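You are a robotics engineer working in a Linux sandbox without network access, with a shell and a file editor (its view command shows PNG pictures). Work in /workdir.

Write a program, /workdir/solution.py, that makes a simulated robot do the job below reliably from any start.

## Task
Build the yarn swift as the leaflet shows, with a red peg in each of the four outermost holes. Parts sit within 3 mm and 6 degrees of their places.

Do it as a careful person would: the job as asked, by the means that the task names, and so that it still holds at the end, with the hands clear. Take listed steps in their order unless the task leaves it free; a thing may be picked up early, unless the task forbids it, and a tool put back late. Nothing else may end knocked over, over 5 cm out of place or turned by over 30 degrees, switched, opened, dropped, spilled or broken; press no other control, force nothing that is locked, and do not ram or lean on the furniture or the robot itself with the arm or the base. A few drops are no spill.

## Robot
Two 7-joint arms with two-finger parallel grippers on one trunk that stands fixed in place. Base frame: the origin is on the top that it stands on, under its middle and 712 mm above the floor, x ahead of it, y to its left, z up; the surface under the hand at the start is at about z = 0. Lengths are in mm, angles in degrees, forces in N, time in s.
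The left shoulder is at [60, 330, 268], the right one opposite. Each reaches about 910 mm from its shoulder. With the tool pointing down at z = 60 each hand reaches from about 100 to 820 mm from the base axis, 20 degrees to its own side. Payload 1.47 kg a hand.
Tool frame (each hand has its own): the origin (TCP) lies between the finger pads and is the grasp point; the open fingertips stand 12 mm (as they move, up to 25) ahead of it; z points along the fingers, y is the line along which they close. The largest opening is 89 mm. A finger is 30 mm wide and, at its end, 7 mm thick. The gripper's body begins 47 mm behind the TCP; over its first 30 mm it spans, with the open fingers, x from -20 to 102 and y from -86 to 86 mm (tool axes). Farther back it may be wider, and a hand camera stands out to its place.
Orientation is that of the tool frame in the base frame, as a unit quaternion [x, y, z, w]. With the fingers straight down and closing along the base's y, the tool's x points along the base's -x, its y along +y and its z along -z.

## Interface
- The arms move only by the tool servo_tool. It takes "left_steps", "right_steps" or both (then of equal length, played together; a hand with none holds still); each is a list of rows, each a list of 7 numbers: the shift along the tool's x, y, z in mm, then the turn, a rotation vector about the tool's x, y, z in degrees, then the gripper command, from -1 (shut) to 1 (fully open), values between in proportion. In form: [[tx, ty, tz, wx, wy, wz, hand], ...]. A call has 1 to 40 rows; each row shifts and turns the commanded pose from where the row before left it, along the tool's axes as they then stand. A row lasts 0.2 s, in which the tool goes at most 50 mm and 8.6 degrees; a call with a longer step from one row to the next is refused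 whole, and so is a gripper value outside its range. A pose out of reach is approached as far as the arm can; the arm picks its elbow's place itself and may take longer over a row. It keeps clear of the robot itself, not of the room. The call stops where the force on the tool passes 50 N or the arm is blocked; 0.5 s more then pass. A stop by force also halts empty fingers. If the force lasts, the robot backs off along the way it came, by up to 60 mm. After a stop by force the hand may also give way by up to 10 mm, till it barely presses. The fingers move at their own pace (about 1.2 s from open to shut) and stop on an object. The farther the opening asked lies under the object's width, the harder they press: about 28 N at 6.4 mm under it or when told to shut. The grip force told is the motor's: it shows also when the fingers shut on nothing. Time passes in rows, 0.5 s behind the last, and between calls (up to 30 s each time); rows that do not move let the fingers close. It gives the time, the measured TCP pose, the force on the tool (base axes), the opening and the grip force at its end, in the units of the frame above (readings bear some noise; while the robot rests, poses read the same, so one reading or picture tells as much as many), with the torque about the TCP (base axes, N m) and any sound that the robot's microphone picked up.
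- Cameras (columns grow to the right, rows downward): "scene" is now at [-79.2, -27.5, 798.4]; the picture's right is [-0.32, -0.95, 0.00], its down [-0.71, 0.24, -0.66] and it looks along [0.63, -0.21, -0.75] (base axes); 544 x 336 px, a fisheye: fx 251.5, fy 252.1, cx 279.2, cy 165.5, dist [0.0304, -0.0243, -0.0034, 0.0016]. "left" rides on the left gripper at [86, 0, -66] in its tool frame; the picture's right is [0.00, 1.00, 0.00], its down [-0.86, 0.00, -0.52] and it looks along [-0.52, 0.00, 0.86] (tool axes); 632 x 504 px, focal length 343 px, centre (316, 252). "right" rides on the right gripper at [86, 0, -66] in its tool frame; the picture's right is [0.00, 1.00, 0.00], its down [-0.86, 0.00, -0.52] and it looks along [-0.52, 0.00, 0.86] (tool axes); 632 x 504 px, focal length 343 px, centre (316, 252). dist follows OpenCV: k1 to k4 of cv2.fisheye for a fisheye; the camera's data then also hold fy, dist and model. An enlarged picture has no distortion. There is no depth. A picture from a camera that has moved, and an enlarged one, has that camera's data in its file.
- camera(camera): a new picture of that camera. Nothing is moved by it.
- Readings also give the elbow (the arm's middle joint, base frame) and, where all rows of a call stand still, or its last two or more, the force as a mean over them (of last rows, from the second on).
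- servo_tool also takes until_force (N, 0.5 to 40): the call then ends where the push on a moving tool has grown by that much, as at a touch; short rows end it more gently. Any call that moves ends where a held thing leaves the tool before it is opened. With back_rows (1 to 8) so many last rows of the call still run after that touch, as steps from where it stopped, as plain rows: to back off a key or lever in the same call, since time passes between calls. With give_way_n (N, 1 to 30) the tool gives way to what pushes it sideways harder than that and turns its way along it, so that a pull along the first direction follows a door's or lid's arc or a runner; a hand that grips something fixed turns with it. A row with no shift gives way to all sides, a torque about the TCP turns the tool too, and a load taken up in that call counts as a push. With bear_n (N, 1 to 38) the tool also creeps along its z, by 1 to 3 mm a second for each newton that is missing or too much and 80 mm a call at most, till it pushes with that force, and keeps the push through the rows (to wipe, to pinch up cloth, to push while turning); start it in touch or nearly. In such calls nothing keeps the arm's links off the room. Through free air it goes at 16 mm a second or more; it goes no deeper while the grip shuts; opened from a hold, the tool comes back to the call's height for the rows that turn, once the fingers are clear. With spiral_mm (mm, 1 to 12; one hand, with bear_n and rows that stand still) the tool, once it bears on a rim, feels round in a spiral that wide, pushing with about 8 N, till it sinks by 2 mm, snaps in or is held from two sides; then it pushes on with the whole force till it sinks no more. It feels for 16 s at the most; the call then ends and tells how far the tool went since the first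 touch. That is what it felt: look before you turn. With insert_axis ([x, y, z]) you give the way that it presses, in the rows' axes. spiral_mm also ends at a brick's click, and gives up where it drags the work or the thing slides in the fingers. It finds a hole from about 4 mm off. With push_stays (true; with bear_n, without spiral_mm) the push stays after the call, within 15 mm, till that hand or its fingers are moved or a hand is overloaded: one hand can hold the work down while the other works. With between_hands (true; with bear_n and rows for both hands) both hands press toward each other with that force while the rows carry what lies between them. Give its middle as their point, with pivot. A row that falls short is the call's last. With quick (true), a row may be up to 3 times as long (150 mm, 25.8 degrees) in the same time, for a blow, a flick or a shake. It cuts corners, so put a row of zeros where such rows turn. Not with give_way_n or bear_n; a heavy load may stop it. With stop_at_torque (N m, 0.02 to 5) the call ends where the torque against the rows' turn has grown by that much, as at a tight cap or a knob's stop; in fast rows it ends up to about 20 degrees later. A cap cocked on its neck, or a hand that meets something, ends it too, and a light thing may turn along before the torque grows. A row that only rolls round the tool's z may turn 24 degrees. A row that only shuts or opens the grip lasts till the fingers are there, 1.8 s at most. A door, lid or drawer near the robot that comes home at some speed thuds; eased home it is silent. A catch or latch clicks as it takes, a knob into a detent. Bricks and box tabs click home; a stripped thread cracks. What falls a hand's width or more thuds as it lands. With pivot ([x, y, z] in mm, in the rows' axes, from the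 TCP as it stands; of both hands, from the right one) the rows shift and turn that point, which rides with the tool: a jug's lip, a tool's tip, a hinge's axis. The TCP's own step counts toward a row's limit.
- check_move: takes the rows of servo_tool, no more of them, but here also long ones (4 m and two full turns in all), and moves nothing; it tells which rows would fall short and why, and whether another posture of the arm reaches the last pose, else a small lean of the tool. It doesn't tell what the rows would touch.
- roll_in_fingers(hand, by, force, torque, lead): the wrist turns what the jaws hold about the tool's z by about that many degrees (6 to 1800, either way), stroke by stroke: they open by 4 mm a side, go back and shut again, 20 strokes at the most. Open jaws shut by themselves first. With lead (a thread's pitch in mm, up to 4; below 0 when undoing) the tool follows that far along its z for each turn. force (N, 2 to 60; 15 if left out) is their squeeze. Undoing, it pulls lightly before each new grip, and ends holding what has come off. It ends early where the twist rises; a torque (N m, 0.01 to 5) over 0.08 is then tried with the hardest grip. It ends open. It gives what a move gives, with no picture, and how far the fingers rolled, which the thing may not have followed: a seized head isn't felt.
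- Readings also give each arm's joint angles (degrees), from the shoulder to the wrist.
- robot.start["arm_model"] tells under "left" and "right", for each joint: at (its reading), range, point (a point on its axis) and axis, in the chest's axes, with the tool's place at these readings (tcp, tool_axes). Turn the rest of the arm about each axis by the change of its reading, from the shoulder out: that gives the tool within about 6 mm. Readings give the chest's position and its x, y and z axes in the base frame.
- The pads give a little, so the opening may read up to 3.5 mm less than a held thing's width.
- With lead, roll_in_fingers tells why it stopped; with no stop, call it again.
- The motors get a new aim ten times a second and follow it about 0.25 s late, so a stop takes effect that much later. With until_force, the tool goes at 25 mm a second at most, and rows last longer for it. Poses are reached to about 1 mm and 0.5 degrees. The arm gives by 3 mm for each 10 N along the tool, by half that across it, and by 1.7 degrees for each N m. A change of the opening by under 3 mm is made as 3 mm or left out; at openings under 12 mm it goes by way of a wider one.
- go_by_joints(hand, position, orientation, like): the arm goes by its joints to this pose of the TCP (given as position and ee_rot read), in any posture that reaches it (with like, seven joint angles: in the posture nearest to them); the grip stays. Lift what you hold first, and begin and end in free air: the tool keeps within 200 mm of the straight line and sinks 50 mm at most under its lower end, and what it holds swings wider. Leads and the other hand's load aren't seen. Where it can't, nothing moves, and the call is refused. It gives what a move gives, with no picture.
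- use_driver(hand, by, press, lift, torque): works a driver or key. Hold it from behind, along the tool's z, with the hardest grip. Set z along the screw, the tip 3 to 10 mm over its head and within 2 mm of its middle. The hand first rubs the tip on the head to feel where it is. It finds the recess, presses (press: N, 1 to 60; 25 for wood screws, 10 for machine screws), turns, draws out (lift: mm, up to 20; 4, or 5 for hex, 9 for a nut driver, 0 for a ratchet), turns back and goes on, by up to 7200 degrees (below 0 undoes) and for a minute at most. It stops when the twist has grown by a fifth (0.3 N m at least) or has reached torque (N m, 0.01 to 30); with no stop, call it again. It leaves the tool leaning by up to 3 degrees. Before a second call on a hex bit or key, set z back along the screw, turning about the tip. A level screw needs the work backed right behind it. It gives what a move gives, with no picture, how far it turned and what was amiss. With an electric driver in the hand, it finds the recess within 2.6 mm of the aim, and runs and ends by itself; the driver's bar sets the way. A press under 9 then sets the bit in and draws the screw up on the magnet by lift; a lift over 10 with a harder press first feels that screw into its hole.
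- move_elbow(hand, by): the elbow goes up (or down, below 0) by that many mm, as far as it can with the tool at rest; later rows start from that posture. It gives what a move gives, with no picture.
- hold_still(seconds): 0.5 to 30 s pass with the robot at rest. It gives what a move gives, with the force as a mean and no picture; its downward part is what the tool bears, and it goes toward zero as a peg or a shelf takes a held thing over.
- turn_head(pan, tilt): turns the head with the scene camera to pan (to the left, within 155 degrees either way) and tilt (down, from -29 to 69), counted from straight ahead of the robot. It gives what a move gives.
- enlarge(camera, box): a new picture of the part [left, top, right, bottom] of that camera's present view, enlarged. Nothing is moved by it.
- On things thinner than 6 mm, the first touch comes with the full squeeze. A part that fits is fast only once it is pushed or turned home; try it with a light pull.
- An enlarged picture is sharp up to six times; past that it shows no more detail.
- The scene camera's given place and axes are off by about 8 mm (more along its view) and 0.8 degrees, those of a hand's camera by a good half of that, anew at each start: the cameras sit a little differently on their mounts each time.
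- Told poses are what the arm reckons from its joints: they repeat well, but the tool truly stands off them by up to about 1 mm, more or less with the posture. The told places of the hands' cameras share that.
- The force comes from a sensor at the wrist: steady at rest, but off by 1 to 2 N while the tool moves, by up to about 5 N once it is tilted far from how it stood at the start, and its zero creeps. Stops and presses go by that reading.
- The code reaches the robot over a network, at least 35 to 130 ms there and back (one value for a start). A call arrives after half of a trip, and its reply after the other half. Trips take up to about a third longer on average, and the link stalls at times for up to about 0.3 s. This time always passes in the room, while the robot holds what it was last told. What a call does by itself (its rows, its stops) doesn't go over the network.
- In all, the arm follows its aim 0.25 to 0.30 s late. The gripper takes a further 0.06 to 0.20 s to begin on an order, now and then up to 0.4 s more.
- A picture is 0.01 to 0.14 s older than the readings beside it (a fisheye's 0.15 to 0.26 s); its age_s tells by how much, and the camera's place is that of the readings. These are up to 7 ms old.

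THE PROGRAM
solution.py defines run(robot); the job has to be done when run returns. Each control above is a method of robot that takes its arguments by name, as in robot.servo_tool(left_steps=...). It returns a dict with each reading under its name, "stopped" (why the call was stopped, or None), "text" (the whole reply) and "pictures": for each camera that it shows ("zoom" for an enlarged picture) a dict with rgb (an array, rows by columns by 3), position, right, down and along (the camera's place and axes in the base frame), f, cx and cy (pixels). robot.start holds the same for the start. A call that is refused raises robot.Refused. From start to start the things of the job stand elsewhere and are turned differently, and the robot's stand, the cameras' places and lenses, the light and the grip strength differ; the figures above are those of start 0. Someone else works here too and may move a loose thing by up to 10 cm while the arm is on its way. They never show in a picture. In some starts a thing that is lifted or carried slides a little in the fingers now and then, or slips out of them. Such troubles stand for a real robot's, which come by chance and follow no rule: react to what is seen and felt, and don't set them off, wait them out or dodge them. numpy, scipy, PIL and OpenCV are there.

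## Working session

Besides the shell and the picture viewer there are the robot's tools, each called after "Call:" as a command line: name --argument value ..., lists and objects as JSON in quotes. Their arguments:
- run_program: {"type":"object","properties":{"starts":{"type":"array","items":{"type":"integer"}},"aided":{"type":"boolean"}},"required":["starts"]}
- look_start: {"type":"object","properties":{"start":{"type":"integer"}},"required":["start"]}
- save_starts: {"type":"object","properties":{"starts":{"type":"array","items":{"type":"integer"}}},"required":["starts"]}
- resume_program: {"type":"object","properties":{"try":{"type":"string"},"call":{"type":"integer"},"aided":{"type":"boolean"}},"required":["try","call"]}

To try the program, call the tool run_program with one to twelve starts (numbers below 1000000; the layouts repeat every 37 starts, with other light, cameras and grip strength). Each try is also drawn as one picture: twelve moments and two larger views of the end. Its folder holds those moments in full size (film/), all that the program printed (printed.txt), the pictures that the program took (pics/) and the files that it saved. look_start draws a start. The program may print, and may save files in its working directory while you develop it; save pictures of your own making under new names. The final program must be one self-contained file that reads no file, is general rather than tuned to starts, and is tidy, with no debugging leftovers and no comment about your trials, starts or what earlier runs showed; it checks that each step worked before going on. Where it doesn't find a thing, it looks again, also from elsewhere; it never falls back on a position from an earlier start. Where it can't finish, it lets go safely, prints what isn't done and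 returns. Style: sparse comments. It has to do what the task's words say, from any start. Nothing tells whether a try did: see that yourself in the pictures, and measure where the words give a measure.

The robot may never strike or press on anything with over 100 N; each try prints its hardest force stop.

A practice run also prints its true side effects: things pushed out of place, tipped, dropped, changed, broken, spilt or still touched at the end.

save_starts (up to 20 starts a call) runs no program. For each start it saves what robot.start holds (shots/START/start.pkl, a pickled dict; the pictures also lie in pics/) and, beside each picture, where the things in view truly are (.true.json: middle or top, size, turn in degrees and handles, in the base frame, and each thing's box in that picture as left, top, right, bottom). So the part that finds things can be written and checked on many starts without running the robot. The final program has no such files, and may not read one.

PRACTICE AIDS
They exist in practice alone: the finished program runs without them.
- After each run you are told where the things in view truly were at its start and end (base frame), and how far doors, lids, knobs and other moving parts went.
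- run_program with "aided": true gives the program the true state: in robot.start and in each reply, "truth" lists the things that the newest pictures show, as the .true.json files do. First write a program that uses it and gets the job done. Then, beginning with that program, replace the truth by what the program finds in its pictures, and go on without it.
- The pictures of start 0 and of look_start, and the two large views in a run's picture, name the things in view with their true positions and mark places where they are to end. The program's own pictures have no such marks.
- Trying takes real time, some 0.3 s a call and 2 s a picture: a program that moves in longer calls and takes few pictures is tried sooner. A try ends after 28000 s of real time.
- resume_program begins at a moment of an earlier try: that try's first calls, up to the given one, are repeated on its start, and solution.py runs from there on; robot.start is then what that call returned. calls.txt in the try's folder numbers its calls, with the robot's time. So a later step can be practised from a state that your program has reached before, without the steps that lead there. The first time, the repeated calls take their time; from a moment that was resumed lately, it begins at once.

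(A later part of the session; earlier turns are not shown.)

```bash
cd /workdir && cat src/c_vision.py src/d_search.py
```

```text
# ---------------------------------------------------------------- measuring in pictures

RANDOM = np.random.default_rng(0)
CAMERA_MOUNT = shift(86.4, 0, -66) @ turn(y=-31.15) @ turn(z=90)


def finger_reach(opening):
    """How far the fingertips stand ahead of the TCP."""
    return np.sqrt(55.0 ** 2 - (opening / 2 - 9) ** 2) - 30


def finger_solids(opening):
    tip, y = finger_reach(opening), opening / 2
    solids = []
    for s in (-1, 1):
        solids += [box((-15, 15), (s * y, s * (y + 6.5)), (tip - 42, tip)),
                   box((-9, 9), (s * (y + 5), s * (y + 14)), (tip - 40, tip - 7)),
                   box((-14, 14), (s * (y + 1), s * (y + 19)), (-47, tip - 37))]
    return solids


def log_tones(rgb):
    """Per pixel log(R/G), log(B/G) and log(G)."""
    r, g, b = cv2.split(np.log(rgb + 8))
    return cv2.merge([r - g, b - g, g])


class View:
    """A hand camera's picture. All views share the array that holds the camera's mount error."""

    def __init__(self, picture, mount_error, tcp, opening):
        self.rgb = np.asarray(picture["rgb"], np.uint8)
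        self.mount_error, self.opening = mount_error, opening
        axes = np.column_stack([picture[k] for k in ("right", "down", "along")])
        self.tool = frame(Rotation.from_matrix(axes @ CAMERA_MOUNT[:3, :3].T).as_matrix(), tcp)
        self.f = picture["f"]
        self.centre = np.array([picture["cx"], picture["cy"]]) - 0.5
        self.size = np.array(self.rgb.shape[1::-1])

    @property
    def pose(self):
        return self.tool @ CAMERA_MOUNT @ twist(self.mount_error)

    @cached_property
    def smooth(self):
        return cv2.GaussianBlur(self.rgb.astype(np.float32), (0, 0), 0.7)

    @cached_property
    def tones(self):
        return log_tones(self.smooth)

    def project(self, points):
        q = apply(inv(self.pose), points)
        return q[..., :2] / np.maximum(q[..., 2:], 1.0) * self.f + self.centre

    def inside(self, pixels, border=3):
        return ((pixels > border) & (pixels < self.size - 1 - border)).all(-1)

    def sees(self, points, others=()):
        seen = self.inside(self.project(points))
        eye, tool = self.pose[:3, 3], self.tool
        for solid in finger_solids(self.opening):
            seen[seen] = ~solid.moved(tool).hides(points[seen], eye, 1.0)
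        for solid in others:
            seen[seen] = ~solid.hides(points[seen], eye, -0.5)
        return seen

    def outline(self, shape, pose, others=()):
        """A shape's visible edge points, their pixels, their normals, and which run lengthwise."""
        points, tangents = shape.outline(apply(inv(pose), self.pose[:3, 3]))
        seen = self.sees(apply(pose, points), others)
        points, tangents = points[seen], tangents[seen]
        pixels = self.project(apply(pose, points))
        along = unit(self.project(apply(pose, points + 0.1 * tangents)) - pixels)
        return points, pixels, along[:, ::-1] * (1, -1), np.abs(tangents @ shape.axis) > 0.99

    def scale(self, points):
        """Pixels per mm."""
        return self.f / norm(points - self.pose[:3, 3])

    def edges_across(self, pixels, normals, reach, bright=False):
        """The best edges within reach along each normal: their offsets and merits from 0 to 1."""
        if not len(pixels):
            return np.zeros((2, 0, 4))
        limit = min(np.ceil(reach.max()), 90) + 2.5
        steps = np.arange(-limit, limit + 0.1, 0.5)
        sideways = normals[:, ::-1] * (1, -1)
        lanes = np.array([
            cv2.remap(self.smooth, np.float32((pixels + side * sideways)[:, None]
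                                              + steps[:, None] * normals[:, None]),
                      None, cv2.INTER_CUBIC, borderMode=cv2.BORDER_REPLICATE)
            for side in (-1.5, 0, 1.5)])
        profile = lanes.mean(0)
        if bright:
            grey = profile.sum(2)
            strength = grey[:, 4:-4] - np.maximum(grey[:, :-8], grey[:, 8:]) * 0.6 \
                - np.minimum(grey[:, :-8], grey[:, 8:]) * 0.4
        else:
            strength = norm(profile[:, 5:-3] - profile[:, 3:-5])
        steps = steps[5:-5]
        a, b, c = strength[:, :-2], strength[:, 1:-1], strength[:, 2:]
        askew = norm(lanes[0] - lanes[2])[:, 5:-5]
        merit = b ** 2 / (b ** 2 + (0.7 * askew) ** 2 + 4 * np.abs(b) + 25)
        merit *= (b >= a) & (b > c) & (b > 2) & (np.abs(steps) <= reach[:, None])
        best = np.arange(len(pixels))[:, None], np.argsort(-merit, 1)[:, :4]
        a, b, c = a[best], b[best], c[best]
        fine = 0.25 * (a - c) / np.minimum(a - 2 * b + c, -1e-6)
        return steps[best[1]] + np.clip(fine, -0.5, 0.5), merit[best]


def adjust(layout, sigma, reaches):
    """The parameters x that bring most model edges onto edges in the pictures.

    layout(x) lists (view, shape, pose, solids that may hide it); sigma is the spread expected
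    of each parameter, 0 for a fixed one; each round looks for edges within its reach in mm.
    """
    free = np.flatnonzero(sigma)
    x, sigma = np.zeros(len(sigma)), np.array(sigma, float)[free]
    for reach in reaches:
        samples, edges = [], []
        for view, shape, pose, others in layout(x):
            points, pixels, normals, _ = view.outline(shape, pose, others)
            scale = view.scale(apply(pose, points))
            samples.append((points, normals))
            edges.append((*view.edges_across(pixels, normals, reach * scale + 2, shape.bright),
                          scale))
        offsets, merits, scale = map(np.concatenate, zip(*edges))

        def across(at):
            return np.concatenate([(view.project(apply(pose, points)) * normals).sum(1) for
                                   (view, _, pose, _), (points, normals) in zip(layout(at), samples)])

        J = (np.stack([across(x + 0.01 * np.eye(len(x))[i]) for i in free]) - across(x)).T / 0.01
        steps = RANDOM.normal(0, sigma * reach / reaches[0], (60 if reach > 1.5 else 1, len(free)))
        steps[0] = 0
        for blur in np.geomspace(reach / 3, max(0.1, reach / 20), 7):
            width = 0.5 + blur * scale
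            misses = (offsets - (steps @ J.T)[..., None]) / width[:, None]
            pull = merits * np.exp(-0.5 * np.minimum(misses ** 2, 30))
            targets = offsets[np.arange(len(J)), pull.argmax(-1)]
            weights = 0.3 * pull.max(-1) / width ** 2
            normal = (J.T * weights[:, None]) @ J + np.diag(sigma ** -2)
            wanted = (weights * targets) @ J - x[free] / sigma ** 2
            steps = np.linalg.solve(normal, wanted[..., None])[..., 0]
        x[free] += steps[np.argmax(pull.max(-1).sum(1) - 0.5 * norm((x[free] + steps) / sigma) ** 2)]
    layout(x)
    return x


def fit(shape, pose, views, sigma, reaches=(6, 3, 1, 1), others=(), axes=np.eye(3), about=None):
    """The pose nearby that matches the pictures; sigma refers to the given axes and point."""
    pivot = frame(axes, pose[:3, 3] if about is None else about)

    def posed(x):
        return pivot @ twist(x) @ inv(pivot) @ pose

    return posed(adjust(lambda x: [(v, shape, posed(x), others) for v in views], sigma, reaches))


def support(shape, pose, views, others=()):
    """From 0 to 1: how far the pictures bear out a shape's edges, both lengthwise and across."""
    hits, counts = np.zeros(2), np.zeros(2)
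    for view in views:
        points, pixels, normals, lengthwise = view.outline(shape, pose, others)
        slack = 0.7 + 0.3 * view.scale(apply(pose, points))
        merits = view.edges_across(pixels, normals, slack, shape.bright)[1][:, 0]
        hits += np.bincount(lengthwise, np.clip(merits * 4 - 0.7, 0, 1), 2)
        counts += np.bincount(lengthwise, minlength=2)
    overall = hits.sum() / (counts.sum() + 10)
    return float(np.min((hits + 15 * overall) / (counts + 15)))


# ---------------------------------------------------------------- finding things

# log(R/G) and log(B/G) relative to the mat's: their middle, their spread, their slant.
COLOURS = {"mat": ((0.0, 0.0), (0.11, 0.07), 0.0),
           "teal": ((-0.07, 0.18), (0.28, 0.09), 0.0),
           "red": ((1.05, 0.12), (0.26, 0.25), 0.0),
           "brown": ((0.62, -0.02), (0.11, 0.19), 0.7),
           "beech": ((0.55, -0.19), (0.13, 0.16), 0.2),
           "cream": ((0.35, 0.04), (0.10, 0.12), 0.0),
           "steel": ((0.30, 0.10), (0.18, 0.15), 0.0)}


class Evidence:
    """Where a view shows one colour, and up to what height each pixel is hidden."""

    def __init__(self, view, colour, tint, others=(), ignored=()):
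        self.view = view
        middle, width, slant = COLOURS[colour]
        a, b, light = cv2.split(view.tones - np.float32(tint + (*middle, 0)))
        distance = ((a + slant * b) / width[0]) ** 2 + (b / width[1]) ** 2
        darkest = -0.3 if colour in ("cream", "steel") else -1.2
        self.like = np.clip((light - darkest) * 4 + 1, 0, 1) / (1 + distance ** 3)
        self.cover = np.full(a.shape, -np.inf, np.float32)
        fingers = [s.moved(view.tool) for s in finger_solids(view.opening)]
        layers = [(s.pose[2, 3], s) for s in others] + [(1e4, s) for s in (*ignored, *fingers)]
        to_camera = inv(view.pose)
        for height, solid in sorted(layers, key=lambda layer: layer[0]):
            points = surface(solid, max(solid.half.min(), solid.half.max() / 6))
            points = points[apply(to_camera, points)[:, 2] > 10]
            if len(points):
                hull = cv2.convexHull(view.project(points).astype(np.int32))
                cv2.fillConvexPoly(self.cover, hull, float(height))

    @cached_property
    def near_edge(self):
        change = cv2.morphologyEx(self.view.tones, cv2.MORPH_GRADIENT, np.ones((4, 4)))
        strong = (contrast(change) > 0.7).astype(np.uint8)
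        reach = 22 * self.view.f / self.view.pose[2, 3]
        return cv2.blur(self.like, (5, 5)) * (cv2.distanceTransform(1 - strong, cv2.DIST_L2, 3) < reach)

    def pixels(self, points):
        """The indices of the points' pixels, and which of the points can be seen."""
        pixels = self.view.project(points)
        seen = self.view.inside(pixels, 0)
        u, v = np.moveaxis((pixels * seen[..., None] + 0.5).astype(int), -1, 0)
        return (v, u), seen & (self.cover[v, u] < points[..., 2])


def contrast(change):
    size = norm(change * np.float32([10, 10, 5])) ** 2
    return size / (1 + size)


def match(shape, poses, evidence, gap=2.0):
    """From 0 to 1 for each pose: how well the pictures show the shape's outline and holes."""
    axes, origins = poses[:, :3, :3], poses[:, :3, 3]
    sums = np.zeros((4, len(poses)))

    def placed(i, points):
        return np.einsum("nij,nj->ni", axes[i], points)

    def faces(eyes, points, normals):
        return eyes @ normals.T - (points * normals).sum(1)

    points, tangents, first, second = np.moveaxis(shape.probes, 1, 0)
    for e in evidence:
        tones = e.view.tones
        eyes = np.einsum("nji,nj->ni", axes, e.view.pose[:3, 3] - origins)
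        i, k = np.nonzero(faces(eyes, points, first) * faces(eyes, points, second) < 0)
        out = unit(np.cross(tangents[k], eyes[i] - points[k]))
        out = placed(i, out * gap * np.sign((out * (first + second)[k]).sum(1))[:, None])
        at = placed(i, points[k]) + origins[i]
        (inner, seen), (outer, seen_too) = e.pixels(at - out), e.pixels(at + out)
        seen &= seen_too
        step = np.maximum(contrast(tones[inner] - tones[outer]) * (1 - 0.25 * e.like[outer]), 0)
        sums[0] += np.bincount(i, seen * e.like[inner] * step, len(poses))
        sums[1] += np.bincount(i, seen, len(poses))
        i, k = np.nonzero(faces(eyes, *np.moveaxis(shape.holes, 1, 0)) > 0.5 * norm(eyes)[:, None])
        at = placed(i, shape.holes[k, 0]) + origins[i]
        hole, seen = e.pixels(at)
        rim = np.min([tones[e.pixels(at + 10 * side * axes[i, :, a])[0]][:, 2]
                      for side in (-1, 1) for a in (0, 1)], 0)
        dark = np.clip((rim - tones[hole][:, 2]) * 3, 0, 1)
        sums[2] += np.bincount(i, seen * dark, len(poses))
        sums[3] += np.bincount(i, seen, len(poses))
    holes = (sums[2] + 0.3) / (sums[3] + 0.5) if len(shape.holes) else 1.0
    return sums[0] / (sums[1] + 0.05 * len(points)) * (0.4 + 0.6 * holes)


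def colour_share(points, evidence):
    total, count = 0, 0.3
    for e in evidence:
        pixels, seen = e.pixels(points)
        total, count = total + (e.near_edge[pixels] * seen).sum(-1), count + seen.sum(-1)
    return total / count


def guesses(shape, evidence, low, high, count=60000):
    """Poses between two corners of the table that have the shape's colour along their middle."""
    poses = []
    for rest, height in shape.rests:
        n = count // len(shape.rests)
        tries = int(np.prod(high - low) / 10 / len(shape.rests)) + n
        raised = RANDOM.uniform(0, 70, tries) * (RANDOM.random(tries) < 0.5)
        centres = np.c_[RANDOM.uniform(low, high, (tries, 2)), height + 4 + raised]
        likely = np.flatnonzero(colour_share(centres[:, None], evidence) > 0.45)
        if len(likely):
            pick = RANDOM.choice(likely, min(n, 100 * len(likely)))
            slope = np.arcsin(np.minimum(raised[pick] / shape.half.max(), 0.8))
            angles = np.c_[RANDOM.uniform(0, 2 * np.pi, len(pick)),
                           slope * RANDOM.integers(-1, 2, len(pick))]
            batch = np.tile(np.eye(4), (len(pick), 1, 1))
            batch[:, :3, :3] = Rotation.from_euler("ZY", angles).as_matrix() @ rest[:3, :3]
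            batch[:, :3, 3] = centres[pick]
            share = colour_share(apply(batch, shape.core), evidence)
            poses += list(batch[np.argsort(-np.minimum(share, 0.75), kind="stable")[:n // 10]])
    return np.array(poses).reshape(-1, 4, 4)


def polish(shape, pose, evidence, gaps, axes=np.eye(3), freedom=(1, 1, 0.5, 0.5, 0.5, 1), count=150):
    """Random search near a pose, ever finer. Returns the score and the pose."""
    for gap in gaps:
        sigma = np.repeat([gap, min(gap / shape.half.max(), 0.12)], 3) * freedom
        steps = RANDOM.normal(0, 1, (count, 6)) * sigma * RANDOM.choice([0.4, 1, 2], (count, 1))
        steps[0] = 0
        poses = np.tile(pose, (count, 1, 1))
        poses[:, :3, :3] = Rotation.from_rotvec(steps[:, 3:] @ axes.T).as_matrix() @ pose[:3, :3]
        poses[:, :3, 3] += steps[:, :3] @ axes.T
        poses[1::3, :3, 3] += np.outer(RANDOM.normal(0, gap / 25, len(poses[1::3])),
                                       pose[:3, :3] @ shape.core[0])
        sunk = -apply(poses, shape.probes[::3, 0])[..., 2].min(1)
        scores = match(shape, poses, evidence, gap) - 0.02 * np.maximum(sunk - 2, 0)
        pose = poses[scores.argmax()]
    return scores.max(), pose


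def search(shape, evidence, low, high):
    """The best score and pose of a shape between two corners of the table."""
    poses = guesses(shape, evidence, np.array(low), np.array(high))
    if not len(poses):
        return 0.0, None
    scores = match(shape, poses, evidence, min(6.0, 0.7 * shape.half.min()))
    cores, found = apply(poses, shape.core), []
    while len(found) < 10 and scores.max() > 0.05:
        best = scores.argmax()
        found.append((0.0, poses[best]))
        scores[norm(cores - cores[best]).max(1) < 20] = 0
    for gaps, keep in (((5, 4, 3), 10), ((4, 3, 3, 2), 4), ((3, 2, 2, 2), 2)):
        found = sorted((polish(shape, pose, evidence, gaps) for _, pose in found[:keep]),
                       key=lambda result: -result[0])
    return found[0] if found else (0.0, None)
```

```bash
cd /workdir && cat src/e_arm.py src/f_bench.py
```

```text
# ---------------------------------------------------------------- moving

class Trouble(Exception):
    """A step went wrong in a way that another attempt may mend."""


HAND_BODY = np.vstack(
    [surface(solid, 13) for solid in (box((-20, 20), (-52, 52), (-75, -47)),
                                      box((-32, 32), (-52, 52), (-110, -80)),
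                                      box((-59, -32), (-18, 18), (-126, -84)),
                                      box((69, 103), (-15, 15), (-84, -48)),
                                      box((45, 75), (-7, 7), (-120, -84)))] +
    [surface(post(0, 0, 52, (-220, -120)), 26), surface(post(0, 0, 70, (-330, -230)), 35)])


def hand_points(opening):
    tip, y = finger_reach(opening), opening / 2
    links = [(x, s * (y + 17 + 31 * t), tip - 38 - 30 * t)
             for x in (-9, 9) for s in (-1, 1) for t in np.linspace(0, 1, 5)]
    return np.vstack([HAND_BODY, links] + [surface(s, 10) for s in finger_solids(opening)])


def tool_pose(point, yaw, pitch=0.0):
    """Fingers down with the camera toward yaw; a positive pitch lowers the camera."""
    return shift(*point) @ turn(z=yaw) @ turn(x=180) @ turn(y=-pitch)


def lifted(pose, height):
    return shift(z=height) @ pose


def column(pose, height):
    return [lifted(pose, z) for z in np.linspace(0, height, int(abs(height) / 15) + 2)]


def is_clear(poses, points, solids, margin):
    """Whether the points keep their margin (one, or one for each pose) from the solids."""
    cloud = apply(np.array(poses), points)
    margin = np.broadcast_to(margin, len(poses))[:, None]
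    low, high = cloud.min(1) - margin, cloud.max(1) + margin
    for solid in solids:
        centre, extent = solid.pose[:3, 3], np.abs(solid.pose[:3, :3]) @ solid.half
        near = ((low < centre + extent) & (high > centre - extent)).all(1)
        if near.any() and (solid.distance(cloud[near]) < margin[near]).any():
            return False
    return True


class Arm:
    def __init__(self, robot, name, readings):
        self.robot, self.name, self.readings = robot, name, readings
        shoulder = np.add(readings["chest position"], robot.start["arm_model"][name]["point"][0])
        self.base = shoulder * (1, 1, 0)
        self.mount_error = np.zeros(6)
        self.grip_command = 1.0

    @property
    def pose(self):
        axes = Rotation.from_quat(self.readings[f"{self.name}_ee_rot"]).as_matrix()
        return frame(axes, self.readings[f"{self.name}_position"])

    @property
    def opening(self):
        return self.readings[f"{self.name}_opening"]

    def to_polar(self, pose):
        """Azimuth, radius, height, spin and two leans, all reckoned round the arm's base."""
        offset = pose[:3, 3] - self.base
        axes = turn(z=-heading(offset)) @ pose
        lean = unit(np.array([axes[1, 2], -axes[0, 2], 0])) * angle(-UP, axes[:3, 2])
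        spin = heading((turn(*-lean) @ axes)[:, 0])
        return np.array([heading(offset), norm(offset[:2]), offset[2], spin, *lean[:2]])

    def from_polar(self, q):
        return (shift(*self.base) @ turn(z=q[0]) @ shift(q[1], 0, q[2]) @ turn(q[4], q[5])
                @ tool_pose((0, 0, 0), q[3]))

    def strain(self, pose):
        """A cost for holding the tool so; infinite where the arm surely cannot."""
        q = self.to_polar(pose)
        wrist = norm((apply(pose, (0, 0, -270)) - self.base)[:2])
        if not 170 < wrist < 700 or q[1] < 85 or abs(q[0]) > 130 or abs(q[3]) > 155:
            return np.inf
        return (q[3] / 100) ** 4 + max(0, 205 - wrist, wrist - 650) / 12

    def sweep(self, start, end, bulge=0.0, lag=0.0):
        """Poses round the base, swinging outward by bulge and spinning early or late by lag."""
        a, b = self.to_polar(start), self.to_polar(end)
        d = b - a
        length = norm(np.r_[np.radians(d[0]) * max(a[1], b[1]), d[1:3]]) + 2 * abs(bulge)
        turning = abs(d[0] + d[3]) + abs(lag) * 2 + norm(d[4:])
        swing = np.array([0, bulge, 0, lag, 0, 0])
        return [self.from_polar(a + d * t + swing * np.sin(np.pi * t))
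                for t in np.linspace(0, 1, 2 * int(max(length / 40, turning / 7)) + 3)]

    def row(self, step):
        return [float(v) for v in step] + [self.grip_command]

    def can_follow(self, *paths):
        poses = [self.pose]
        for path in paths:
            poses += path[:-2:len(path) // 16 + 1] + path[-2:]
        rows = [self.row(untwist(inv(a) @ b)) for a, b in zip(poses, poses[1:])]
        try:
            reply = self.robot.check_move(**{f"{self.name}_steps": rows})
        except self.robot.Refused:
            return False
        return "fall short" not in reply["text"]

    def play(self, rows, **options):
        """Returns why the rows were stopped, or None."""
        for i in range(0, len(rows), 40):
            reply = self.robot.servo_tool(**{f"{self.name}_steps": rows[i:i + 40]}, **options)
            self.readings.update(reply)
            if reply["stopped"]:
                return reply["stopped"]
        return None

    def move(self, poses, stride=45.0, touch=None):
        """Follows the poses. With touch (N) it may end early, and tells whether it did."""
        rows, last = [], self.pose
        for pose in poses:
            step = untwist(inv(last) @ pose)
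            n = int(max(norm(step[:3]) / stride, norm(step[3:]) / 8.4)) + 1
            rows += [self.row(np.r_[apply(turn(*-step[3:] * i / n), step[:3]), step[3:]] / n)
                     for i in range(n)]
            last = pose
        rest = [self.row(np.zeros(6))] * 2
        stopped = self.play(rows + rest, **({"until_force": touch} if touch else {}))
        if stopped and (not touch or "left the tool" in stopped):
            raise Trouble(stopped)
        if not stopped and norm(self.pose[:3, 3] - last[:3, 3]) > 10:
            raise Trouble("the arm fell short")
        return bool(stopped)

    def set_fingers(self, opening):
        self.grip_command = float(np.clip(opening / 44.5 - 1, -1, 1))
        if self.play([self.row(np.zeros(6))]):
            self.play([self.row(np.zeros(6))])

    def raise_elbow(self):
        self.readings.update(self.robot.move_elbow(hand=self.name, by=100))

    def view(self, picture):
        return View(picture, self.mount_error, self.pose[:3, 3], self.opening)

    def look(self):
        return self.view(self.robot.camera(camera=self.name)["pictures"][self.name])

    def zoom(self, view, point, radius):
        """An enlarged view of what lies within the radius of a point."""
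        half = np.clip(view.f * radius / norm(point - view.pose[:3, 3]), 45, 240)
        centre = np.clip(view.project(point), half, view.size - half)
        corners = [int(v) for v in (*(centre - half), *(centre + half))]
        return self.view(self.robot.enlarge(camera=self.name, box=corners)["pictures"]["zoom"])


# ---------------------------------------------------------------- the bench

class Part:
    def __init__(self, name, shape, stand=None):
        self.name, self.shape, self.stand, self.pose = name, shape, stand, stand

    @property
    def solids(self):
        return [] if self.pose is None else [s.moved(self.pose) for s in self.shape.solids]

    @property
    def centre(self):
        return self.pose[:3, 3]


def is_green(tones):
    return (tones[..., 0] < -0.13) & (tones[..., 1] < -0.05) & (tones[..., 1] > -0.4)


def table_grid(pitch):
    x, y = np.meshgrid(np.arange(0, 520, pitch), np.arange(-1000, 1000, pitch))
    return np.stack([x, y, np.full(x.shape, MAT_TOP)], -1)


def largest_patch(mask):
    mask = cv2.morphologyEx(mask.astype(np.uint8), cv2.MORPH_OPEN, np.ones((3, 3)))
    count, labels = cv2.connectedComponents(cv2.dilate(mask, np.ones((15, 15))))
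    return (labels == np.bincount(labels.ravel(), mask.ravel(), count).argmax()) & (mask > 0)


def mat_from_head(robot):
    """Roughly where the green mat lies."""
    grid = table_grid(5)
    for pan in (0, -35, 35):
        robot.turn_head(pan=pan, tilt=62)
        robot.hold_still(seconds=0.5)
        picture = robot.camera(camera="scene")["pictures"]["scene"]
        axes = np.array([picture[k] for k in ("right", "down", "along")])
        rays = (grid - picture["position"]) @ axes.T
        off_axis = np.arctan2(norm(rays[..., :2]), rays[..., 2])[..., None]
        pixels = unit(rays[..., :2]) * off_axis * picture["f"] + (picture["cx"], picture["cy"])
        rgb = cv2.blur(np.asarray(picture["rgb"], np.float32), (3, 3))
        mat = largest_patch(is_green(log_tones(cv2.remap(rgb, np.float32(pixels), None,
                                                         cv2.INTER_LINEAR))))
        if mat.sum() > 800:
            return grid[mat]
    raise Trouble("the green mat is not in sight")


def mat_in_views(views):
    """The pose that covers most green, and the share of the mat that is seen green there."""
    grid, found = table_grid(4), []
    for yaw in range(-10, 11):
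        turned = shift(265) @ turn(z=yaw) @ shift(-265)
        green = np.zeros(grid.shape[:2], bool)
        for view in views:
            pixels = np.float32(view.project(apply(turned, grid)))
            green |= is_green(cv2.remap(view.tones, pixels, None, cv2.INTER_NEAREST))
        share = cv2.blur(cv2.blur(np.float32(green), (71, 191)), (5, 5))
        centre = apply(turned, grid.reshape(-1, 3)[share.argmax()])
        found.append((shift(*centre[:2]) @ turn(z=yaw), share.max()))
    return max(found, key=lambda result: result[1])


class Bench:
    """What is known of the things on the table, and the means to look at them and move there."""

    def __init__(self, robot):
        self.robot, self.arm, self.held = robot, None, None
        self.parts, self.stands = [], []

    def start(self):
        readings = dict(self.robot.start)
        arms = [Arm(self.robot, name, readings) for name in ("left", "right")]
        patch = mat_from_head(self.robot)
        side = np.sign(patch[:, 1].mean())
        self.arm, self.idle = arms if side > 0 else arms[::-1]
        inner_end = side * np.percentile(side * patch[:, 1], 0.5)
        self.board = shift(np.percentile(patch[:, 0], 1) + 135, inner_end + side * 380)
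        note('head', self.board[:3, 3])  #D
        self.park_idle_arm(-side)
        self.furnish()
        self.arm.move([lifted(self.arm.pose, max(0, 330 - self.arm.pose[2, 3]))])
        for _ in range(3):
            views = self.survey()
            self.board, share = mat_in_views(views)
            note('mat', untwist(self.board), share)  #D
            self.furnish()
            if share > 0.65 and self.calibrate(views):
                break
        else:
            raise Trouble("the board could not be measured")
        tones = np.vstack([view.tones[is_green(view.tones)] for view in views])
        self.tint = np.median(tones, 0)
        return views

    def park_idle_arm(self, side):
        idle = self.idle
        y = side * max(abs(idle.base[1]), side * self.board[1, 3] + 650)
        spot = np.array([340.0, y, 330.0])
        away = idle.to_polar(idle.pose)
        away[1], away[2] = min(away[1], 480), max(away[2], 300)
        away = idle.from_polar(away)
        idle.move([away] + idle.sweep(away, tool_pose(spot, heading(spot - idle.base)))[::2])

    def furnish(self):
        """The things that stay put: table and mat, stands, leaflet, walls, the robot itself."""
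        def on_board(solids):
            return [solid.moved(self.board) for solid in solids]

        self.ground = [box((-1500, 1500), (-1500, 1500), (-200, 0))]
        self.ground += on_board([box((-140, 140), (-380, 380), (-100, MAT_TOP))])
        self.stands = on_board(
            [Solid(shift(*stand[:2, 3], 14), (12, 12, 8)) for stand in PEG_STANDS] +
            [Solid(shift(*SPINDLE_STAND[:2, 3], 17), (13, 13, 11))] +
            [box((-6, 46), (s * 98, s * 117), (6, 16)) for s in (-1, 1)])
        self.fixtures = on_board([Solid(shift(149) @ turn(y=36) @ shift(8, 0, 165), (8, 212, 165))])
        self.fixtures += [post(-15, 0, 50, (0, 90)), post(-25, 0, 50, (90, 800))]
        for arm in (self.arm, self.idle):
            self.fixtures += [post(*arm.base[:2], 63, (0, 12)), post(*arm.base[:2], 47, (0, 330))]
        self.keep_out = on_board([box((270, 600), (-1500, 1500), (170, 900)),
                                  box((370, 600), (-1500, 1500), (0, 900)),
                                  box((240, 600), (-212, 212), (0, 120)),
                                  box((-600, 600), (890, 1200), (0, 900))])
        if self.idle.pose[2, 3] < 400:
            self.keep_out.append(box((-300, 105), (-90, 90), (-500, 15)).moved(self.idle.pose))

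    def things(self, *but):
        return self.stands + [s for part in self.parts if part not in but for s in part.solids]

    def hiding(self, *but):
        return self.things(*but) + self.fixtures

    def obstacles(self, *but):
        return self.things(*but) + self.fixtures + self.keep_out

    def route(self, start, end, points, solids, floor=0.0):
        """Up, round the arm's base and down again, no higher than leaves room."""
        lowest = max(start[2, 3], floor)
        for margin, rise in itertools.product((22, 10), (0, 20, 45, 75, 110, 160, 220)):
            a = lifted(start, lowest + rise - start[2, 3])
            b = lifted(end, max(0, lowest + rise - end[2, 3]))
            ends = column(start, a[2, 3] - start[2, 3])[1:] + column(end, b[2, 3] - end[2, 3])
            if not is_clear(ends, points, solids, 1.0):
                continue
            for bulge, lag in itertools.product((0, 70, -60), (0, 40, -40)):
                sweep = self.arm.sweep(a, b, bulge, lag)
                steps = np.arange(len(sweep))
                margins = np.minimum(margin, 2 + 5 * np.minimum(steps, steps[::-1]))
                if ((bulge == lag == 0 or np.isfinite(max(map(self.arm.strain, sweep[1:-1]))))
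                        and is_clear(sweep, points, solids + self.ground, margins)):
                    return sweep[::2] + [end]
        return None

    def free_route(self, end, opening):
        start = self.arm.pose
        floor = 200 if norm(start[:2, 3] - end[:2, 3]) > 60 else 0
        return self.route(start, end, hand_points(opening), self.obstacles(), floor)

    def go(self, end):
        """Takes the empty hand to a pose; tells whether there was a way."""
        if not np.isfinite(self.arm.strain(end)):
            return False
        path = self.free_route(end, self.arm.opening)
        if not path or not self.arm.can_follow(path):
            note('no way', untwist(end), bool(path))  #D
            return False
        self.arm.move(path)
        return True

    def survey(self, x=115, yaw=0):
        """Views of the whole board from above."""
        spots = [apply(self.board, (x, y, 330)) for y in (-330, -110, 110, 330)]
        if self.arm.pose[1, 3] > self.board[1, 3]:
            spots.reverse()
        self.arm.set_fingers(89)
        return [self.arm.look() for spot in spots if self.go(tool_pose(spot, yaw))]

    def calibrate(self, views):
        """Finds the camera's mount error and the board from the mat's outline and grid."""
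        views, error = list(views), self.arm.mount_error
        for y, spin in ((60, 110), (0, 0), (-60, -110)):
            spot = apply(self.board, (40, y, 200))
            if self.go(tool_pose(spot, heading(spot - self.arm.base) + spin)):
                if not spin:
                    self.arm.raise_elbow()
                views.append(self.arm.look())
        outline = [(MAT_EDGE, np.eye(4)), (BOTTOM_FOOT, JIG)] + [(PEG, p) for p in PEG_STANDS]

        def refine(guess, shapes, reaches):
            def layout(x):
                error[:] = (guess + x)[:6]
                board = self.board @ twist((guess + x)[6:])
                return [(view, shape, board @ at, ()) for view in views for shape, at in shapes]
            return guess + adjust(layout, (3, 3, 8, 0.5, 0.5, 0.5, 8, 8, 0, 0, 0, 1), reaches)

        for _ in range(3):
            x = refine(np.zeros(12), outline, (22, 10, 4, 1.5))
            x = refine(x, [(MAT_GRID, np.eye(4))], (1.5, 1.5))
            board = self.board @ twist(x[6:])
            shares = [support(MAT_GRID, board, [view]) for view in views]
            note('cal', x, untwist(board), np.array(shares), '%.2f' % support(MAT_EDGE, board, views))  #D
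            if sorted(shares)[1] > 0.3 and support(MAT_EDGE, board, views) > 0.3:
                self.board = board
                self.furnish()
                return True
        return False

    def evidence(self, part, views):
        twins = [s for other in self.parts
                 if other is not part and other.shape.colour == part.shape.colour
                 for s in other.solids]
        return [Evidence(view, part.shape.colour, self.tint, self.things(part),
                         self.fixtures + twins) for view in views]

    def track(self, part, views):
        """Measures a part again near where it was; tells whether it is still there."""
        if part.pose is None:
            return False
        shape, others = part.shape, self.hiding(part)
        slender = shape in (PEG, SPINDLE) and part.pose[2, 2] > 0.99
        sigma = (2, 2, 0, 0, 0, 0) if slender else (3, 3, 1, 1, 1, 0 if shape.is_round else 2)
        pose = fit(shape, part.pose, views, sigma, others=others, axes=part.pose[:3, :3])
        share = support(shape, pose, views, others)
        note('track', part.name, [v.id for v in views], '%.2f' % share, moved(part.pose, pose), truth(part, pose))  #D
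        if share > 0.45:
            part.pose = pose
        return share > 0.45

    def find(self, part, views):
        """Searches the views for a part, however it lies."""
        y = self.board[1, 3]
        score, pose = search(part.shape, self.evidence(part, views), (-60, y - 650), (600, y + 650))
        part.pose = pose
        note('find', part.name, '%.2f' % score)  #D
        if not self.track(part, views):
            part.pose = None
        return part.pose is not None

    def take_stock(self, views=None):
        views = views or self.survey()
        lost = [part for part in self.parts if not self.track(part, views)]
        for part in lost:
            part.pose = None
        for part in lost:
            self.find(part, views)
```

```bash
cd /workdir && cat src/g_job.py src/z_run.py dev/recorder.py dev/common.py build.py lg.sh dev/v.py
```

```text
# ---------------------------------------------------------------- handling

def grips(part):
    """Ways to hold a part as it lies: cost, tool pose and the width between the fingers."""
    shape, axes = part.shape, part.pose[:3, :3]
    leans = (0, 15, 30, -15, -30)

    def pinch(origin, along, yaw, pitch, width, depth):
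        corner = np.clip(pitch / 3, -15, 15)
        rise = (15 - abs(corner)) * abs(np.sin(np.radians(pitch)))
        return (origin @ tool_pose((along, 0, rise - depth), yaw, pitch)
                @ shift(-corner, 0, -finger_reach(width)))

    if shape.is_round and abs(axes[2, 2]) > 0.7:
        origin = part.pose @ turn(x=0 if axes[2, 2] > 0 else 180)
        width = 2 * shape.half[0]
        for yaw, pitch in itertools.product(range(0, 360, 15), leans):
            if shape is COLLAR:
                yield abs(pitch) / 8, pinch(origin, 0, yaw, pitch, width, 7), width
            else:
                yield abs(pitch) / 8, origin @ tool_pose((0, 0, 33), yaw, pitch), width
        return
    if shape.is_round:
        along, across = axes[:, 2], unit(np.cross(UP, axes[:, 2]))
        width, height = 15 if shape is PEG else 2 * shape.half[0], shape.half[0]
        spots = {PEG: (2,), SPINDLE: (10, 22), COLLAR: (0,)}[shape]
        leans = (45, -45, 0)
    else:
        k = 1 if abs(axes[2, 1]) < abs(axes[2, 2]) else 2
        along, across = axes[:, 0], axes[:, k] * np.sign(np.cross(axes[:, 0], axes[:, k])[2])
        width, height = 2 * shape.half[k], shape.half[3 - k]
        spots = [s * (shape.half[1] + d) for s in (-1, 1) for d in (23, 40, 60)]
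    origin = frame(np.column_stack([along, across, np.cross(along, across)]), part.centre)
    for spot, yaw, pitch, gap in itertools.product(spots, (0, 180), leans, (2.5, 6)):
        if gap < height:
            yield (abs(pitch) / 8 + abs(spot) / 8 + gap / 2,
                   pinch(origin, spot, yaw, pitch, width, height - gap), width)


def alike(shape, pose):
    """The poses in which a shape looks the same."""
    flips = (0, 180) if shape is COLLAR else (0,)
    return [pose @ turn(z=spin) @ turn(x=flip)
            for spin in range(0, 360, 15 if shape.is_round else 180) for flip in flips]


def level(pose):
    return shift(*pose[:3, 3]) @ turn(z=heading(pose[:, 0]))


class Seat:
    """Where a part belongs: on which other part, how placed on it, and how far it slides in."""

    def __init__(self, name, shape, base, offset, depth):
        self.name, self.shape, self.base, self.offset, self.depth = name, shape, base, offset, depth

    @property
    def pose(self):
        return self.offset if self.base is None else level(self.base.pose) @ self.offset

    def holds(self, part, slack=2.5):
        if part.shape is not self.shape or part.pose is None:
            return False
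        off = inv(self.pose) @ part.pose
        upright = abs(off[2, 2]) if self.shape is COLLAR else off[2, 2]
        return (norm(off[:3, 3]) < slack and upright > np.cos(np.radians(2 * slack))
                and (self.shape.is_round or abs(wrap(heading(off[:, 0]), 180)) < 2 * slack))


class Job(Bench):
    def plan(self, part, seats):
        """A grip and a seat such that the arm can take the part and put it there."""
        arm, solids = self.arm, self.obstacles(part)
        body = np.vstack([surface(solid, 12) for solid in part.shape.solids])
        options = []
        for cost, pick, width in grips(part):
            cost += arm.strain(pick)
            if not np.isfinite(cost) or not is_clear([pick], hand_points(width), self.ground, 1.0):
                continue
            room = next((i for i, (spare, margin) in enumerate(ROOM) if is_clear(
                column(pick, 60), hand_points(width + spare), solids, margin)), None)
            if room is None:
                continue
            grip, spin = inv(part.pose) @ pick, arm.to_polar(pick)[3]
            behind = not part.shape.is_round and inv(grip)[0, 3] < 0
            for rank, seat in enumerate(seats):
                for goal in alike(part.shape, seat.pose):
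                    put = goal @ grip
                    if angle(put[:3, 2], -UP) < (33 if seat.base else 50):
                        total = (cost + 1.5 * room + 4 * behind + rank / 2 + arm.strain(put)
                                 + abs(arm.to_polar(put)[3] - spin) / 150)
                        options.append((total, pick, put, width, ROOM[room][0], seat, goal))
        options.sort(key=lambda option: option[0])
        tried = 0
        for total, pick, put, width, spare, seat, goal in options:
            if not np.isfinite(total) or tried > 40:
                break
            if not is_clear(column(put, seat.depth + HOVER), hand_points(width + 12),
                            solids + self.ground, 1.0):
                continue
            tried += 1
            load = np.vstack([hand_points(width), apply(inv(pick) @ part.pose, body)])
            lift = next((z for z in range(0, 120, 5)
                         if is_clear([lifted(part.pose, z)], body, self.things(part) + self.ground, 2)), 10) + 25
            approach = self.free_route(lifted(pick, 80), width + spare)
            carry = approach and self.route(lifted(pick, lift), lifted(put, seat.depth + HOVER),
                                            load, solids)
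            if carry and arm.can_follow(approach, [pick], carry, [put]):
                note('plan', part.name, '%.1f' % total, tried, spare, lift, arm.to_polar(pick), arm.to_polar(put), 'z', carry[0][2, 3])  #D
                seat = Seat(seat.name, seat.shape, seat.base, seat.offset @ inv(seat.pose) @ goal, seat.depth)
                return inv(part.pose) @ pick, width, spare, lift, seat
        note('no plan', part.name, len(options), tried)  #D
        return None

    def close_look(self, point, radius):
        view = self.arm.look()
        return [view, self.arm.zoom(view, point, radius)]

    def take(self, part, grip, width, spare, lift):
        arm = self.arm
        arm.set_fingers(width + spare)
        if not self.go(lifted(part.pose @ grip, 80)):
            raise Trouble(f"there is no way to the {part.name}")
        for height in (40, 0):
            if not self.track(part, [arm.look()]):
                raise Trouble(f"the {part.name} has moved")
            if arm.move([lifted(part.pose @ grip, height + 38), lifted(part.pose @ grip, height)],
                        stride=5, touch=6):
                raise Trouble(f"the fingers met something above the {part.name}")
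        arm.set_fingers(0)
        note('shut', arm.opening, width, moved(part.pose @ grip, arm.pose))  #D
        if not width - 4 < arm.opening < width + 2:
            raise Trouble(f"the fingers missed the {part.name}")
        self.held, self.in_hand = part, inv(arm.pose) @ part.pose
        self.in_hand[1, 3] = 0
        arm.move([lifted(arm.pose, lift)], stride=10)

    def measure_held(self, views):
        part, tool = self.held, self.arm.pose
        guess = tool @ self.in_hand
        axes = guess[:3, :3]
        sigma = (3, 3, 3, 3, 3, 0 if part.shape.is_round else 1)
        others = self.hiding(part)
        part.pose = fit(part.shape, guess, views, sigma, (8, 3, 1, 1), others, axes)
        share = support(part.shape, part.pose, views, others)
        note('held', part.name, [v.id for v in views], '%.2f' % share, moved(self.in_hand, inv(tool) @ part.pose), truth(part, part.pose))  #D
        self.in_hand = inv(tool) @ part.pose

    def carry(self, seat):
        part, arm = self.held, self.arm
        self.measure_held([arm.look()])
        body = np.vstack([surface(solid, 12) for solid in part.shape.solids])
        load = np.vstack([hand_points(arm.opening), apply(self.in_hand, body)])
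        end = lifted(seat.pose, seat.depth + HOVER) @ inv(self.in_hand)
        path = self.route(arm.pose, end, load, self.obstacles(part))
        if not path:
            raise Trouble(f"there is no way for the {part.name}")
        arm.move(path, stride=30)

    def align(self, seat):
        part, arm = self.held, self.arm
        for turn_number in range(5):
            mouth = seat.pose[:3, 3] + UP * (seat.depth - part.shape.half[2])
            views = self.close_look(mouth + UP * 15, 55)
            self.measure_held(views)
            base = seat.base
            if base:
                before = base.pose
                base.pose = fit(base.shape, level(base.pose), views, (2, 2, 1, 0, 0, 1), others=self.hiding(base))
                note('base', base.name, '%.2f' % support(base.shape, base.pose, views, self.hiding(base)), moved(before, base.pose), truth(base, base.pose))  #D
            goal = lifted(seat.pose, seat.depth + 3)
            tip = -UP * part.shape.half[2]
            error = apply(goal, tip) - apply(part.pose, tip)
            note('align', error, untwist(goal @ inv(part.pose))[3:])  #D
            if norm(error[:2]) < 0.25 + 0.1 * turn_number and abs(error[2]) < 1.5:
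                break
            target = goal @ inv(self.in_hand)
            arm.move([lifted(target, 6), target], stride=3)

    def put(self, seat):
        part, arm = self.held, self.arm
        self.carry(seat)
        self.align(seat)
        drop = part.centre[2] - seat.pose[2, 3] + (-1 if part.shape is PEG else 1)
        end = lifted(arm.pose, -drop)
        stopped = arm.move([end], stride=1.5, touch=5)
        note('lowered', stopped, arm.pose[:3, 3] - end[:3, 3])  #D
        views = self.close_look(seat.pose[:3, 3] - UP * part.shape.half[2] / 2, 55)
        self.measure_held(views)
        base = seat.base
        P = fit(base.shape, base.pose, views, (2, 2, 1, 1, 2, 1), others=self.hiding(base))
        note('base after', moved(base.pose, P), truth(base, P))
        arm.set_fingers(arm.opening + 12)
        self.held = None
        arm.move([lifted(arm.pose, 60)], stride=15)
        part.pose = seat.pose
        self.track(part, [arm.look()])

    def build(self):
        views = self.start()
        board = self.board
        foot = Part("bottom foot", BOTTOM_FOOT, board @ JIG)
        cross, collar = Part("cross foot", CROSS_FOOT), Part("collar", COLLAR)
        spindle = Part("spindle", SPINDLE, board @ SPINDLE_STAND)
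        plain, teal = Part("plain arm", PLAIN_ARM), Part("teal arm", TEAL_ARM)
        pegs = [Part("peg", PEG, board @ stand) for stand in PEG_STANDS]
        self.parts = [foot, cross, spindle, collar, plain, teal] + pegs
        self.seats = [Seat("cross foot", CROSS_FOOT, foot, turn(z=90), 24),
                      Seat("spindle", SPINDLE, cross, shift(z=36), 20),
                      Seat("collar", COLLAR, cross, shift(z=23), 68),
                      Seat("plain arm", PLAIN_ARM, cross, shift(z=43) @ turn(z=-45), 46),
                      Seat("teal arm", TEAL_ARM, plain, turn(z=90), 46)]
        self.seats += [Seat("peg", PEG, bar, shift(x, 0, 40), 15)
                       for bar in (plain, teal) for x in (-165, 165)]
        self.take_stock(views)
        for seat, part in zip(self.seats, self.parts[1:]):
            note('=====', seat.name)  #D
            for attempt in range(3):
                try:
                    *grip, chosen = self.plan(part, [seat])
                    self.take(part, *grip)
                    self.put(chosen)
                    self.arm.raise_elbow()
                    break
                except Trouble as trouble:
                    note('TROUBLE', trouble)  #D
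                    self.held = None
                    self.arm.set_fingers(self.arm.opening + 20)
                    self.arm.move([lifted(self.arm.pose, 100)])
                    self.take_stock()


HOVER = 25
ROOM = ((24, 8), (12, 6), (12, 3), (7, 1.5))


def run(robot):
    job = Job(robot)
    job.build()


# ================================================================ development only
import pickle, time, traceback
np.set_printoptions(precision=2, suppress=True, linewidth=200)
_LOG = open('log.txt', 'w')
_REC = open('views.pkl', 'wb')
_S = dict(truth={}, n=0, job=None, calls=0, t=0)
_NAMES = {'cross foot': 'swift cross foot', 'collar': 'swift collar', 'plain arm': 'plain swift arm', 'teal arm': 'teal swift arm',
          'peg': 'swift peg', 'spindle': 'swift spindle', 'bottom foot': 'swift bottom foot'}
def note(*a):
    print('[%d %.0f]' % (_S['calls'], _S['t']), *a, file=_LOG, flush=True)
def moved(a, b):
    return np.r_[b[:3, 3] - a[:3, 3], untwist(b @ inv(a))[3:]]
def truth(part, pose):
    c = [t for t in _S['truth'] or [] if t['name'] == _NAMES[part.name]]
    if not c or pose is None: return ''
    t = min(c, key=lambda t: norm(pose[:3, 3] - t['centre']))
    return 'TRUE %s yaw %s tilt %s err %s' % (t['centre'], t['yaw'], t['tilt'], np.round(pose[:3, 3] - t['centre'], 1))
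class _Robot:
    def __init__(s, r): s._r = r; s.start = r.start; s.Refused = r.Refused
    def __getattr__(s, name):
        f = getattr(s._r, name)
        def call(**kw):
            _S['calls'] += 1
            r = f(**kw)
            _S['t'] = r.get('t', _S['t'])
            if name == 'camera': _S['truth'] = r.get('truth')
            if name == 'check_move':
                if 'fall short' in r['text']: note('   .check', r['text'][:150])
            elif r.get('stopped') or r.get('heard') or 'out of reach' in r['text'] and name != 'move_elbow':
                h = _S['job'].arm.name if _S['job'].arm else 'right'
                note('   .%s' % name, r.get('stopped'), r.get('heard', ''), 'OUT OF REACH' * ('out of reach' in r['text']), r.get(h + '_position'), r.get(h + '_contact_force'), r.get(h + '_opening'))
            return r
        return call
_view = Arm.view
def _rec_view(self, picture):
    v = _view(self, picture); v.id = _S['n']; _S['n'] += 1
    j = _S['job']
    pickle.dump(dict(id=v.id, png=cv2.imencode('.png', v.rgb, [cv2.IMWRITE_PNG_COMPRESSION, 1])[1], pic={k: x for k, x in picture.items() if k != 'rgb'},
                     tool=self.pose, opening=self.opening, mount=self.mount_error.copy(), truth=_S['truth'], tint=getattr(j, 'tint', None), board=j.board,
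                     parts=[(p.name, p.pose) for p in j.parts], held=j.parts.index(j.held) if j.held else None, in_hand=getattr(j, 'in_hand', None), arm=self.name,
                     readings={k: x for k, x in self.readings.items() if k not in ('pictures', 'truth', 'text')}), _REC)
    _REC.flush()
    return v
Arm.view = _rec_view
_init = Job.__init__
def _job_init(self, robot):
    _init(self, robot); _S['job'] = self
Job.__init__ = _job_init
_run = run
def run(robot):
    t0, c0 = time.time(), time.process_time()
    try:
        _run(_Robot(robot))
    except Exception:
        note('CRASH', traceback.format_exc()); print('CRASH', traceback.format_exc()[-200:])
    note('real %.0f cpu %.0f pictures %d' % (time.time() - t0, time.process_time() - c0, _S['n']))
import glob,pickle,sys,time,os
src=''.join(open(f).read() for f in sorted(glob.glob('/workdir/src/[a-y]_*.py')))
open('/tmp/all.py','w').write(src)
exec(compile(src,'/tmp/all.py','exec'))
def note(*a): print(*a)
np.set_printoptions(precision=2,suppress=True,linewidth=170)
def overlay(view,items,scale=2,crop=None):
    im=cv2.resize(view.rgb,None,fx=scale,fy=scale,interpolation=cv2.INTER_CUBIC)
    for it in items:
        shape,pose=it[:2]; others=it[2] if len(it)>2 else ()
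        _,px,_,_=view.outline(shape,pose,others)
        for u in px:
            cv2.circle(im,tuple(int(round(v*16)) for v in ((u+.5)*scale-.5)),14,(255,0,255),-1,cv2.LINE_AA,4)
    if crop is not None: im=im[int(crop[1]*scale):int(crop[3]*scale),int(crop[0]*scale):int(crop[2]*scale)]
    return im
def save(ims,name='/workdir/pics/a.png',cols=2):
    h=max(i.shape[0] for i in ims);w=max(i.shape[1] for i in ims)
    M=np.zeros((h*((len(ims)+cols-1)//cols),w*cols,3),'u1')
    for k,i in enumerate(ims): M[k//cols*h:k//cols*h+i.shape[0],k%cols*w:k%cols*w+i.shape[1]]=i
    cv2.imwrite(name,M[...,::-1])
SHAPES={'cross foot':CROSS_FOOT,'collar':COLLAR,'plain arm':PLAIN_ARM,'teal arm':TEAL_ARM,'peg':PEG,'spindle':SPINDLE,'bottom foot':BOTTOM_FOOT}
def moved(a, b): return np.r_[b[:3, 3] - a[:3, 3], untwist(b @ inv(a))[3:]]
def truth(*a): return ''
def load(run):
    f=open(glob.glob(f'/workdir/runs/{run}/views.pkl')[0],'rb'); R=[]
    try:
        while 1: R.append(pickle.load(f))
    except EOFError: pass
    return R
def mkview(r,mount=None):
    v=View(dict(r['pic'],rgb=cv2.imdecode(r['png'],1)),r['mount'] if mount is None else mount,r['tool'][:3,3],r['opening']); v.id=r['id']; return v
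class FakeRobot:
    start=pickle.load(open('/workdir/shots/1/start.pkl','rb'))
    class Refused(Exception): pass
    def check_move(s,**k): return dict(text='every row is in reach')
def mkjob(r):
    rob=FakeRobot(); j=Job(rob); rd=dict(r['readings']); j.arm=Arm(rob,r['arm'],rd); j.idle=Arm(rob,'left' if r['arm']=='right' else 'right',rd)
    j.arm.mount_error[:]=r['mount']; j.board=r['board']; j.tint=r['tint']; j.furnish()
    if hasattr(j,'list_parts'): j.list_parts()
    else: j.parts=[Part(n,SHAPES[n]) for n,_ in r['parts']]
    for p,(n,P) in zip(j.parts,r['parts']): p.pose=P
    if r['held'] is not None: j.held=j.parts[r['held']]; j.in_hand=r['in_hand']
    return j
import glob,sys,os
src=''.join(open(f).read() for f in sorted(glob.glob('/workdir/src/[a-z]_*.py')))
if 'final' in sys.argv:
    src=''.join(l for l in src.splitlines(True) if not l.rstrip().endswith('#D'))
else:
    for a in sys.argv[1:]: src+=open(a).read()
    src+=open('/workdir/dev/recorder.py').read()
compile(src,'solution.py','exec')
open('/workdir/solution.py','w').write(src); print(len(src.splitlines()),'lines')
#!/bin/bash
# compact log view: lg.sh RUN [from-regex] [lines]
sed -n "/${2:-.}/,\$p" runs/$1/log.txt | sed -E -e 's/\.0([], ])/\1/g' -e 's/  +/ /g' -e 's/\[ /[/g' -e 's/ \]/]/g' -e 's/the force on the tool changed by as much as was asked; the commanded pose now lies on the row.s line, as far along as the tool got/TOUCH/' -e 's/stopped in row ([0-9]+) \((left|right) hand\):/r\1/' -e 's/the held thing left the tool;[^[]*/LEFT THE TOOL /' -e 's/, / /g' | cut -c1-${W:-190} | head -${3:-60}
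# v.py RUN scale id id ... : views with the beliefs recorded at the next view drawn in (suffix ! for no overlay)
exec(open('/workdir/dev/common.py').read())
R=load(sys.argv[1]); sc=float(sys.argv[2]); ims=[]
for a in sys.argv[3:]:
    i=int(a.rstrip('!')); r=R[i]; v=mkview(r)
    n=next((x for x in R[i+1:] if x['pic']['f']<400),R[-1])
    items=[] if a.endswith('!') else [(SHAPES[k],P) for k,P in n['parts'] if P is not None]
    items=[(s,P,[so.moved(Q) for t,Q in items if Q is not P for so in t.solids]) for s,P in items]
    im=overlay(v,items,sc); cv2.putText(im,str(i),(5,18),0,.6,(255,255,0),2); ims.append(im)
save(ims,cols=min(len(ims),int(1950/(632*sc))))
```

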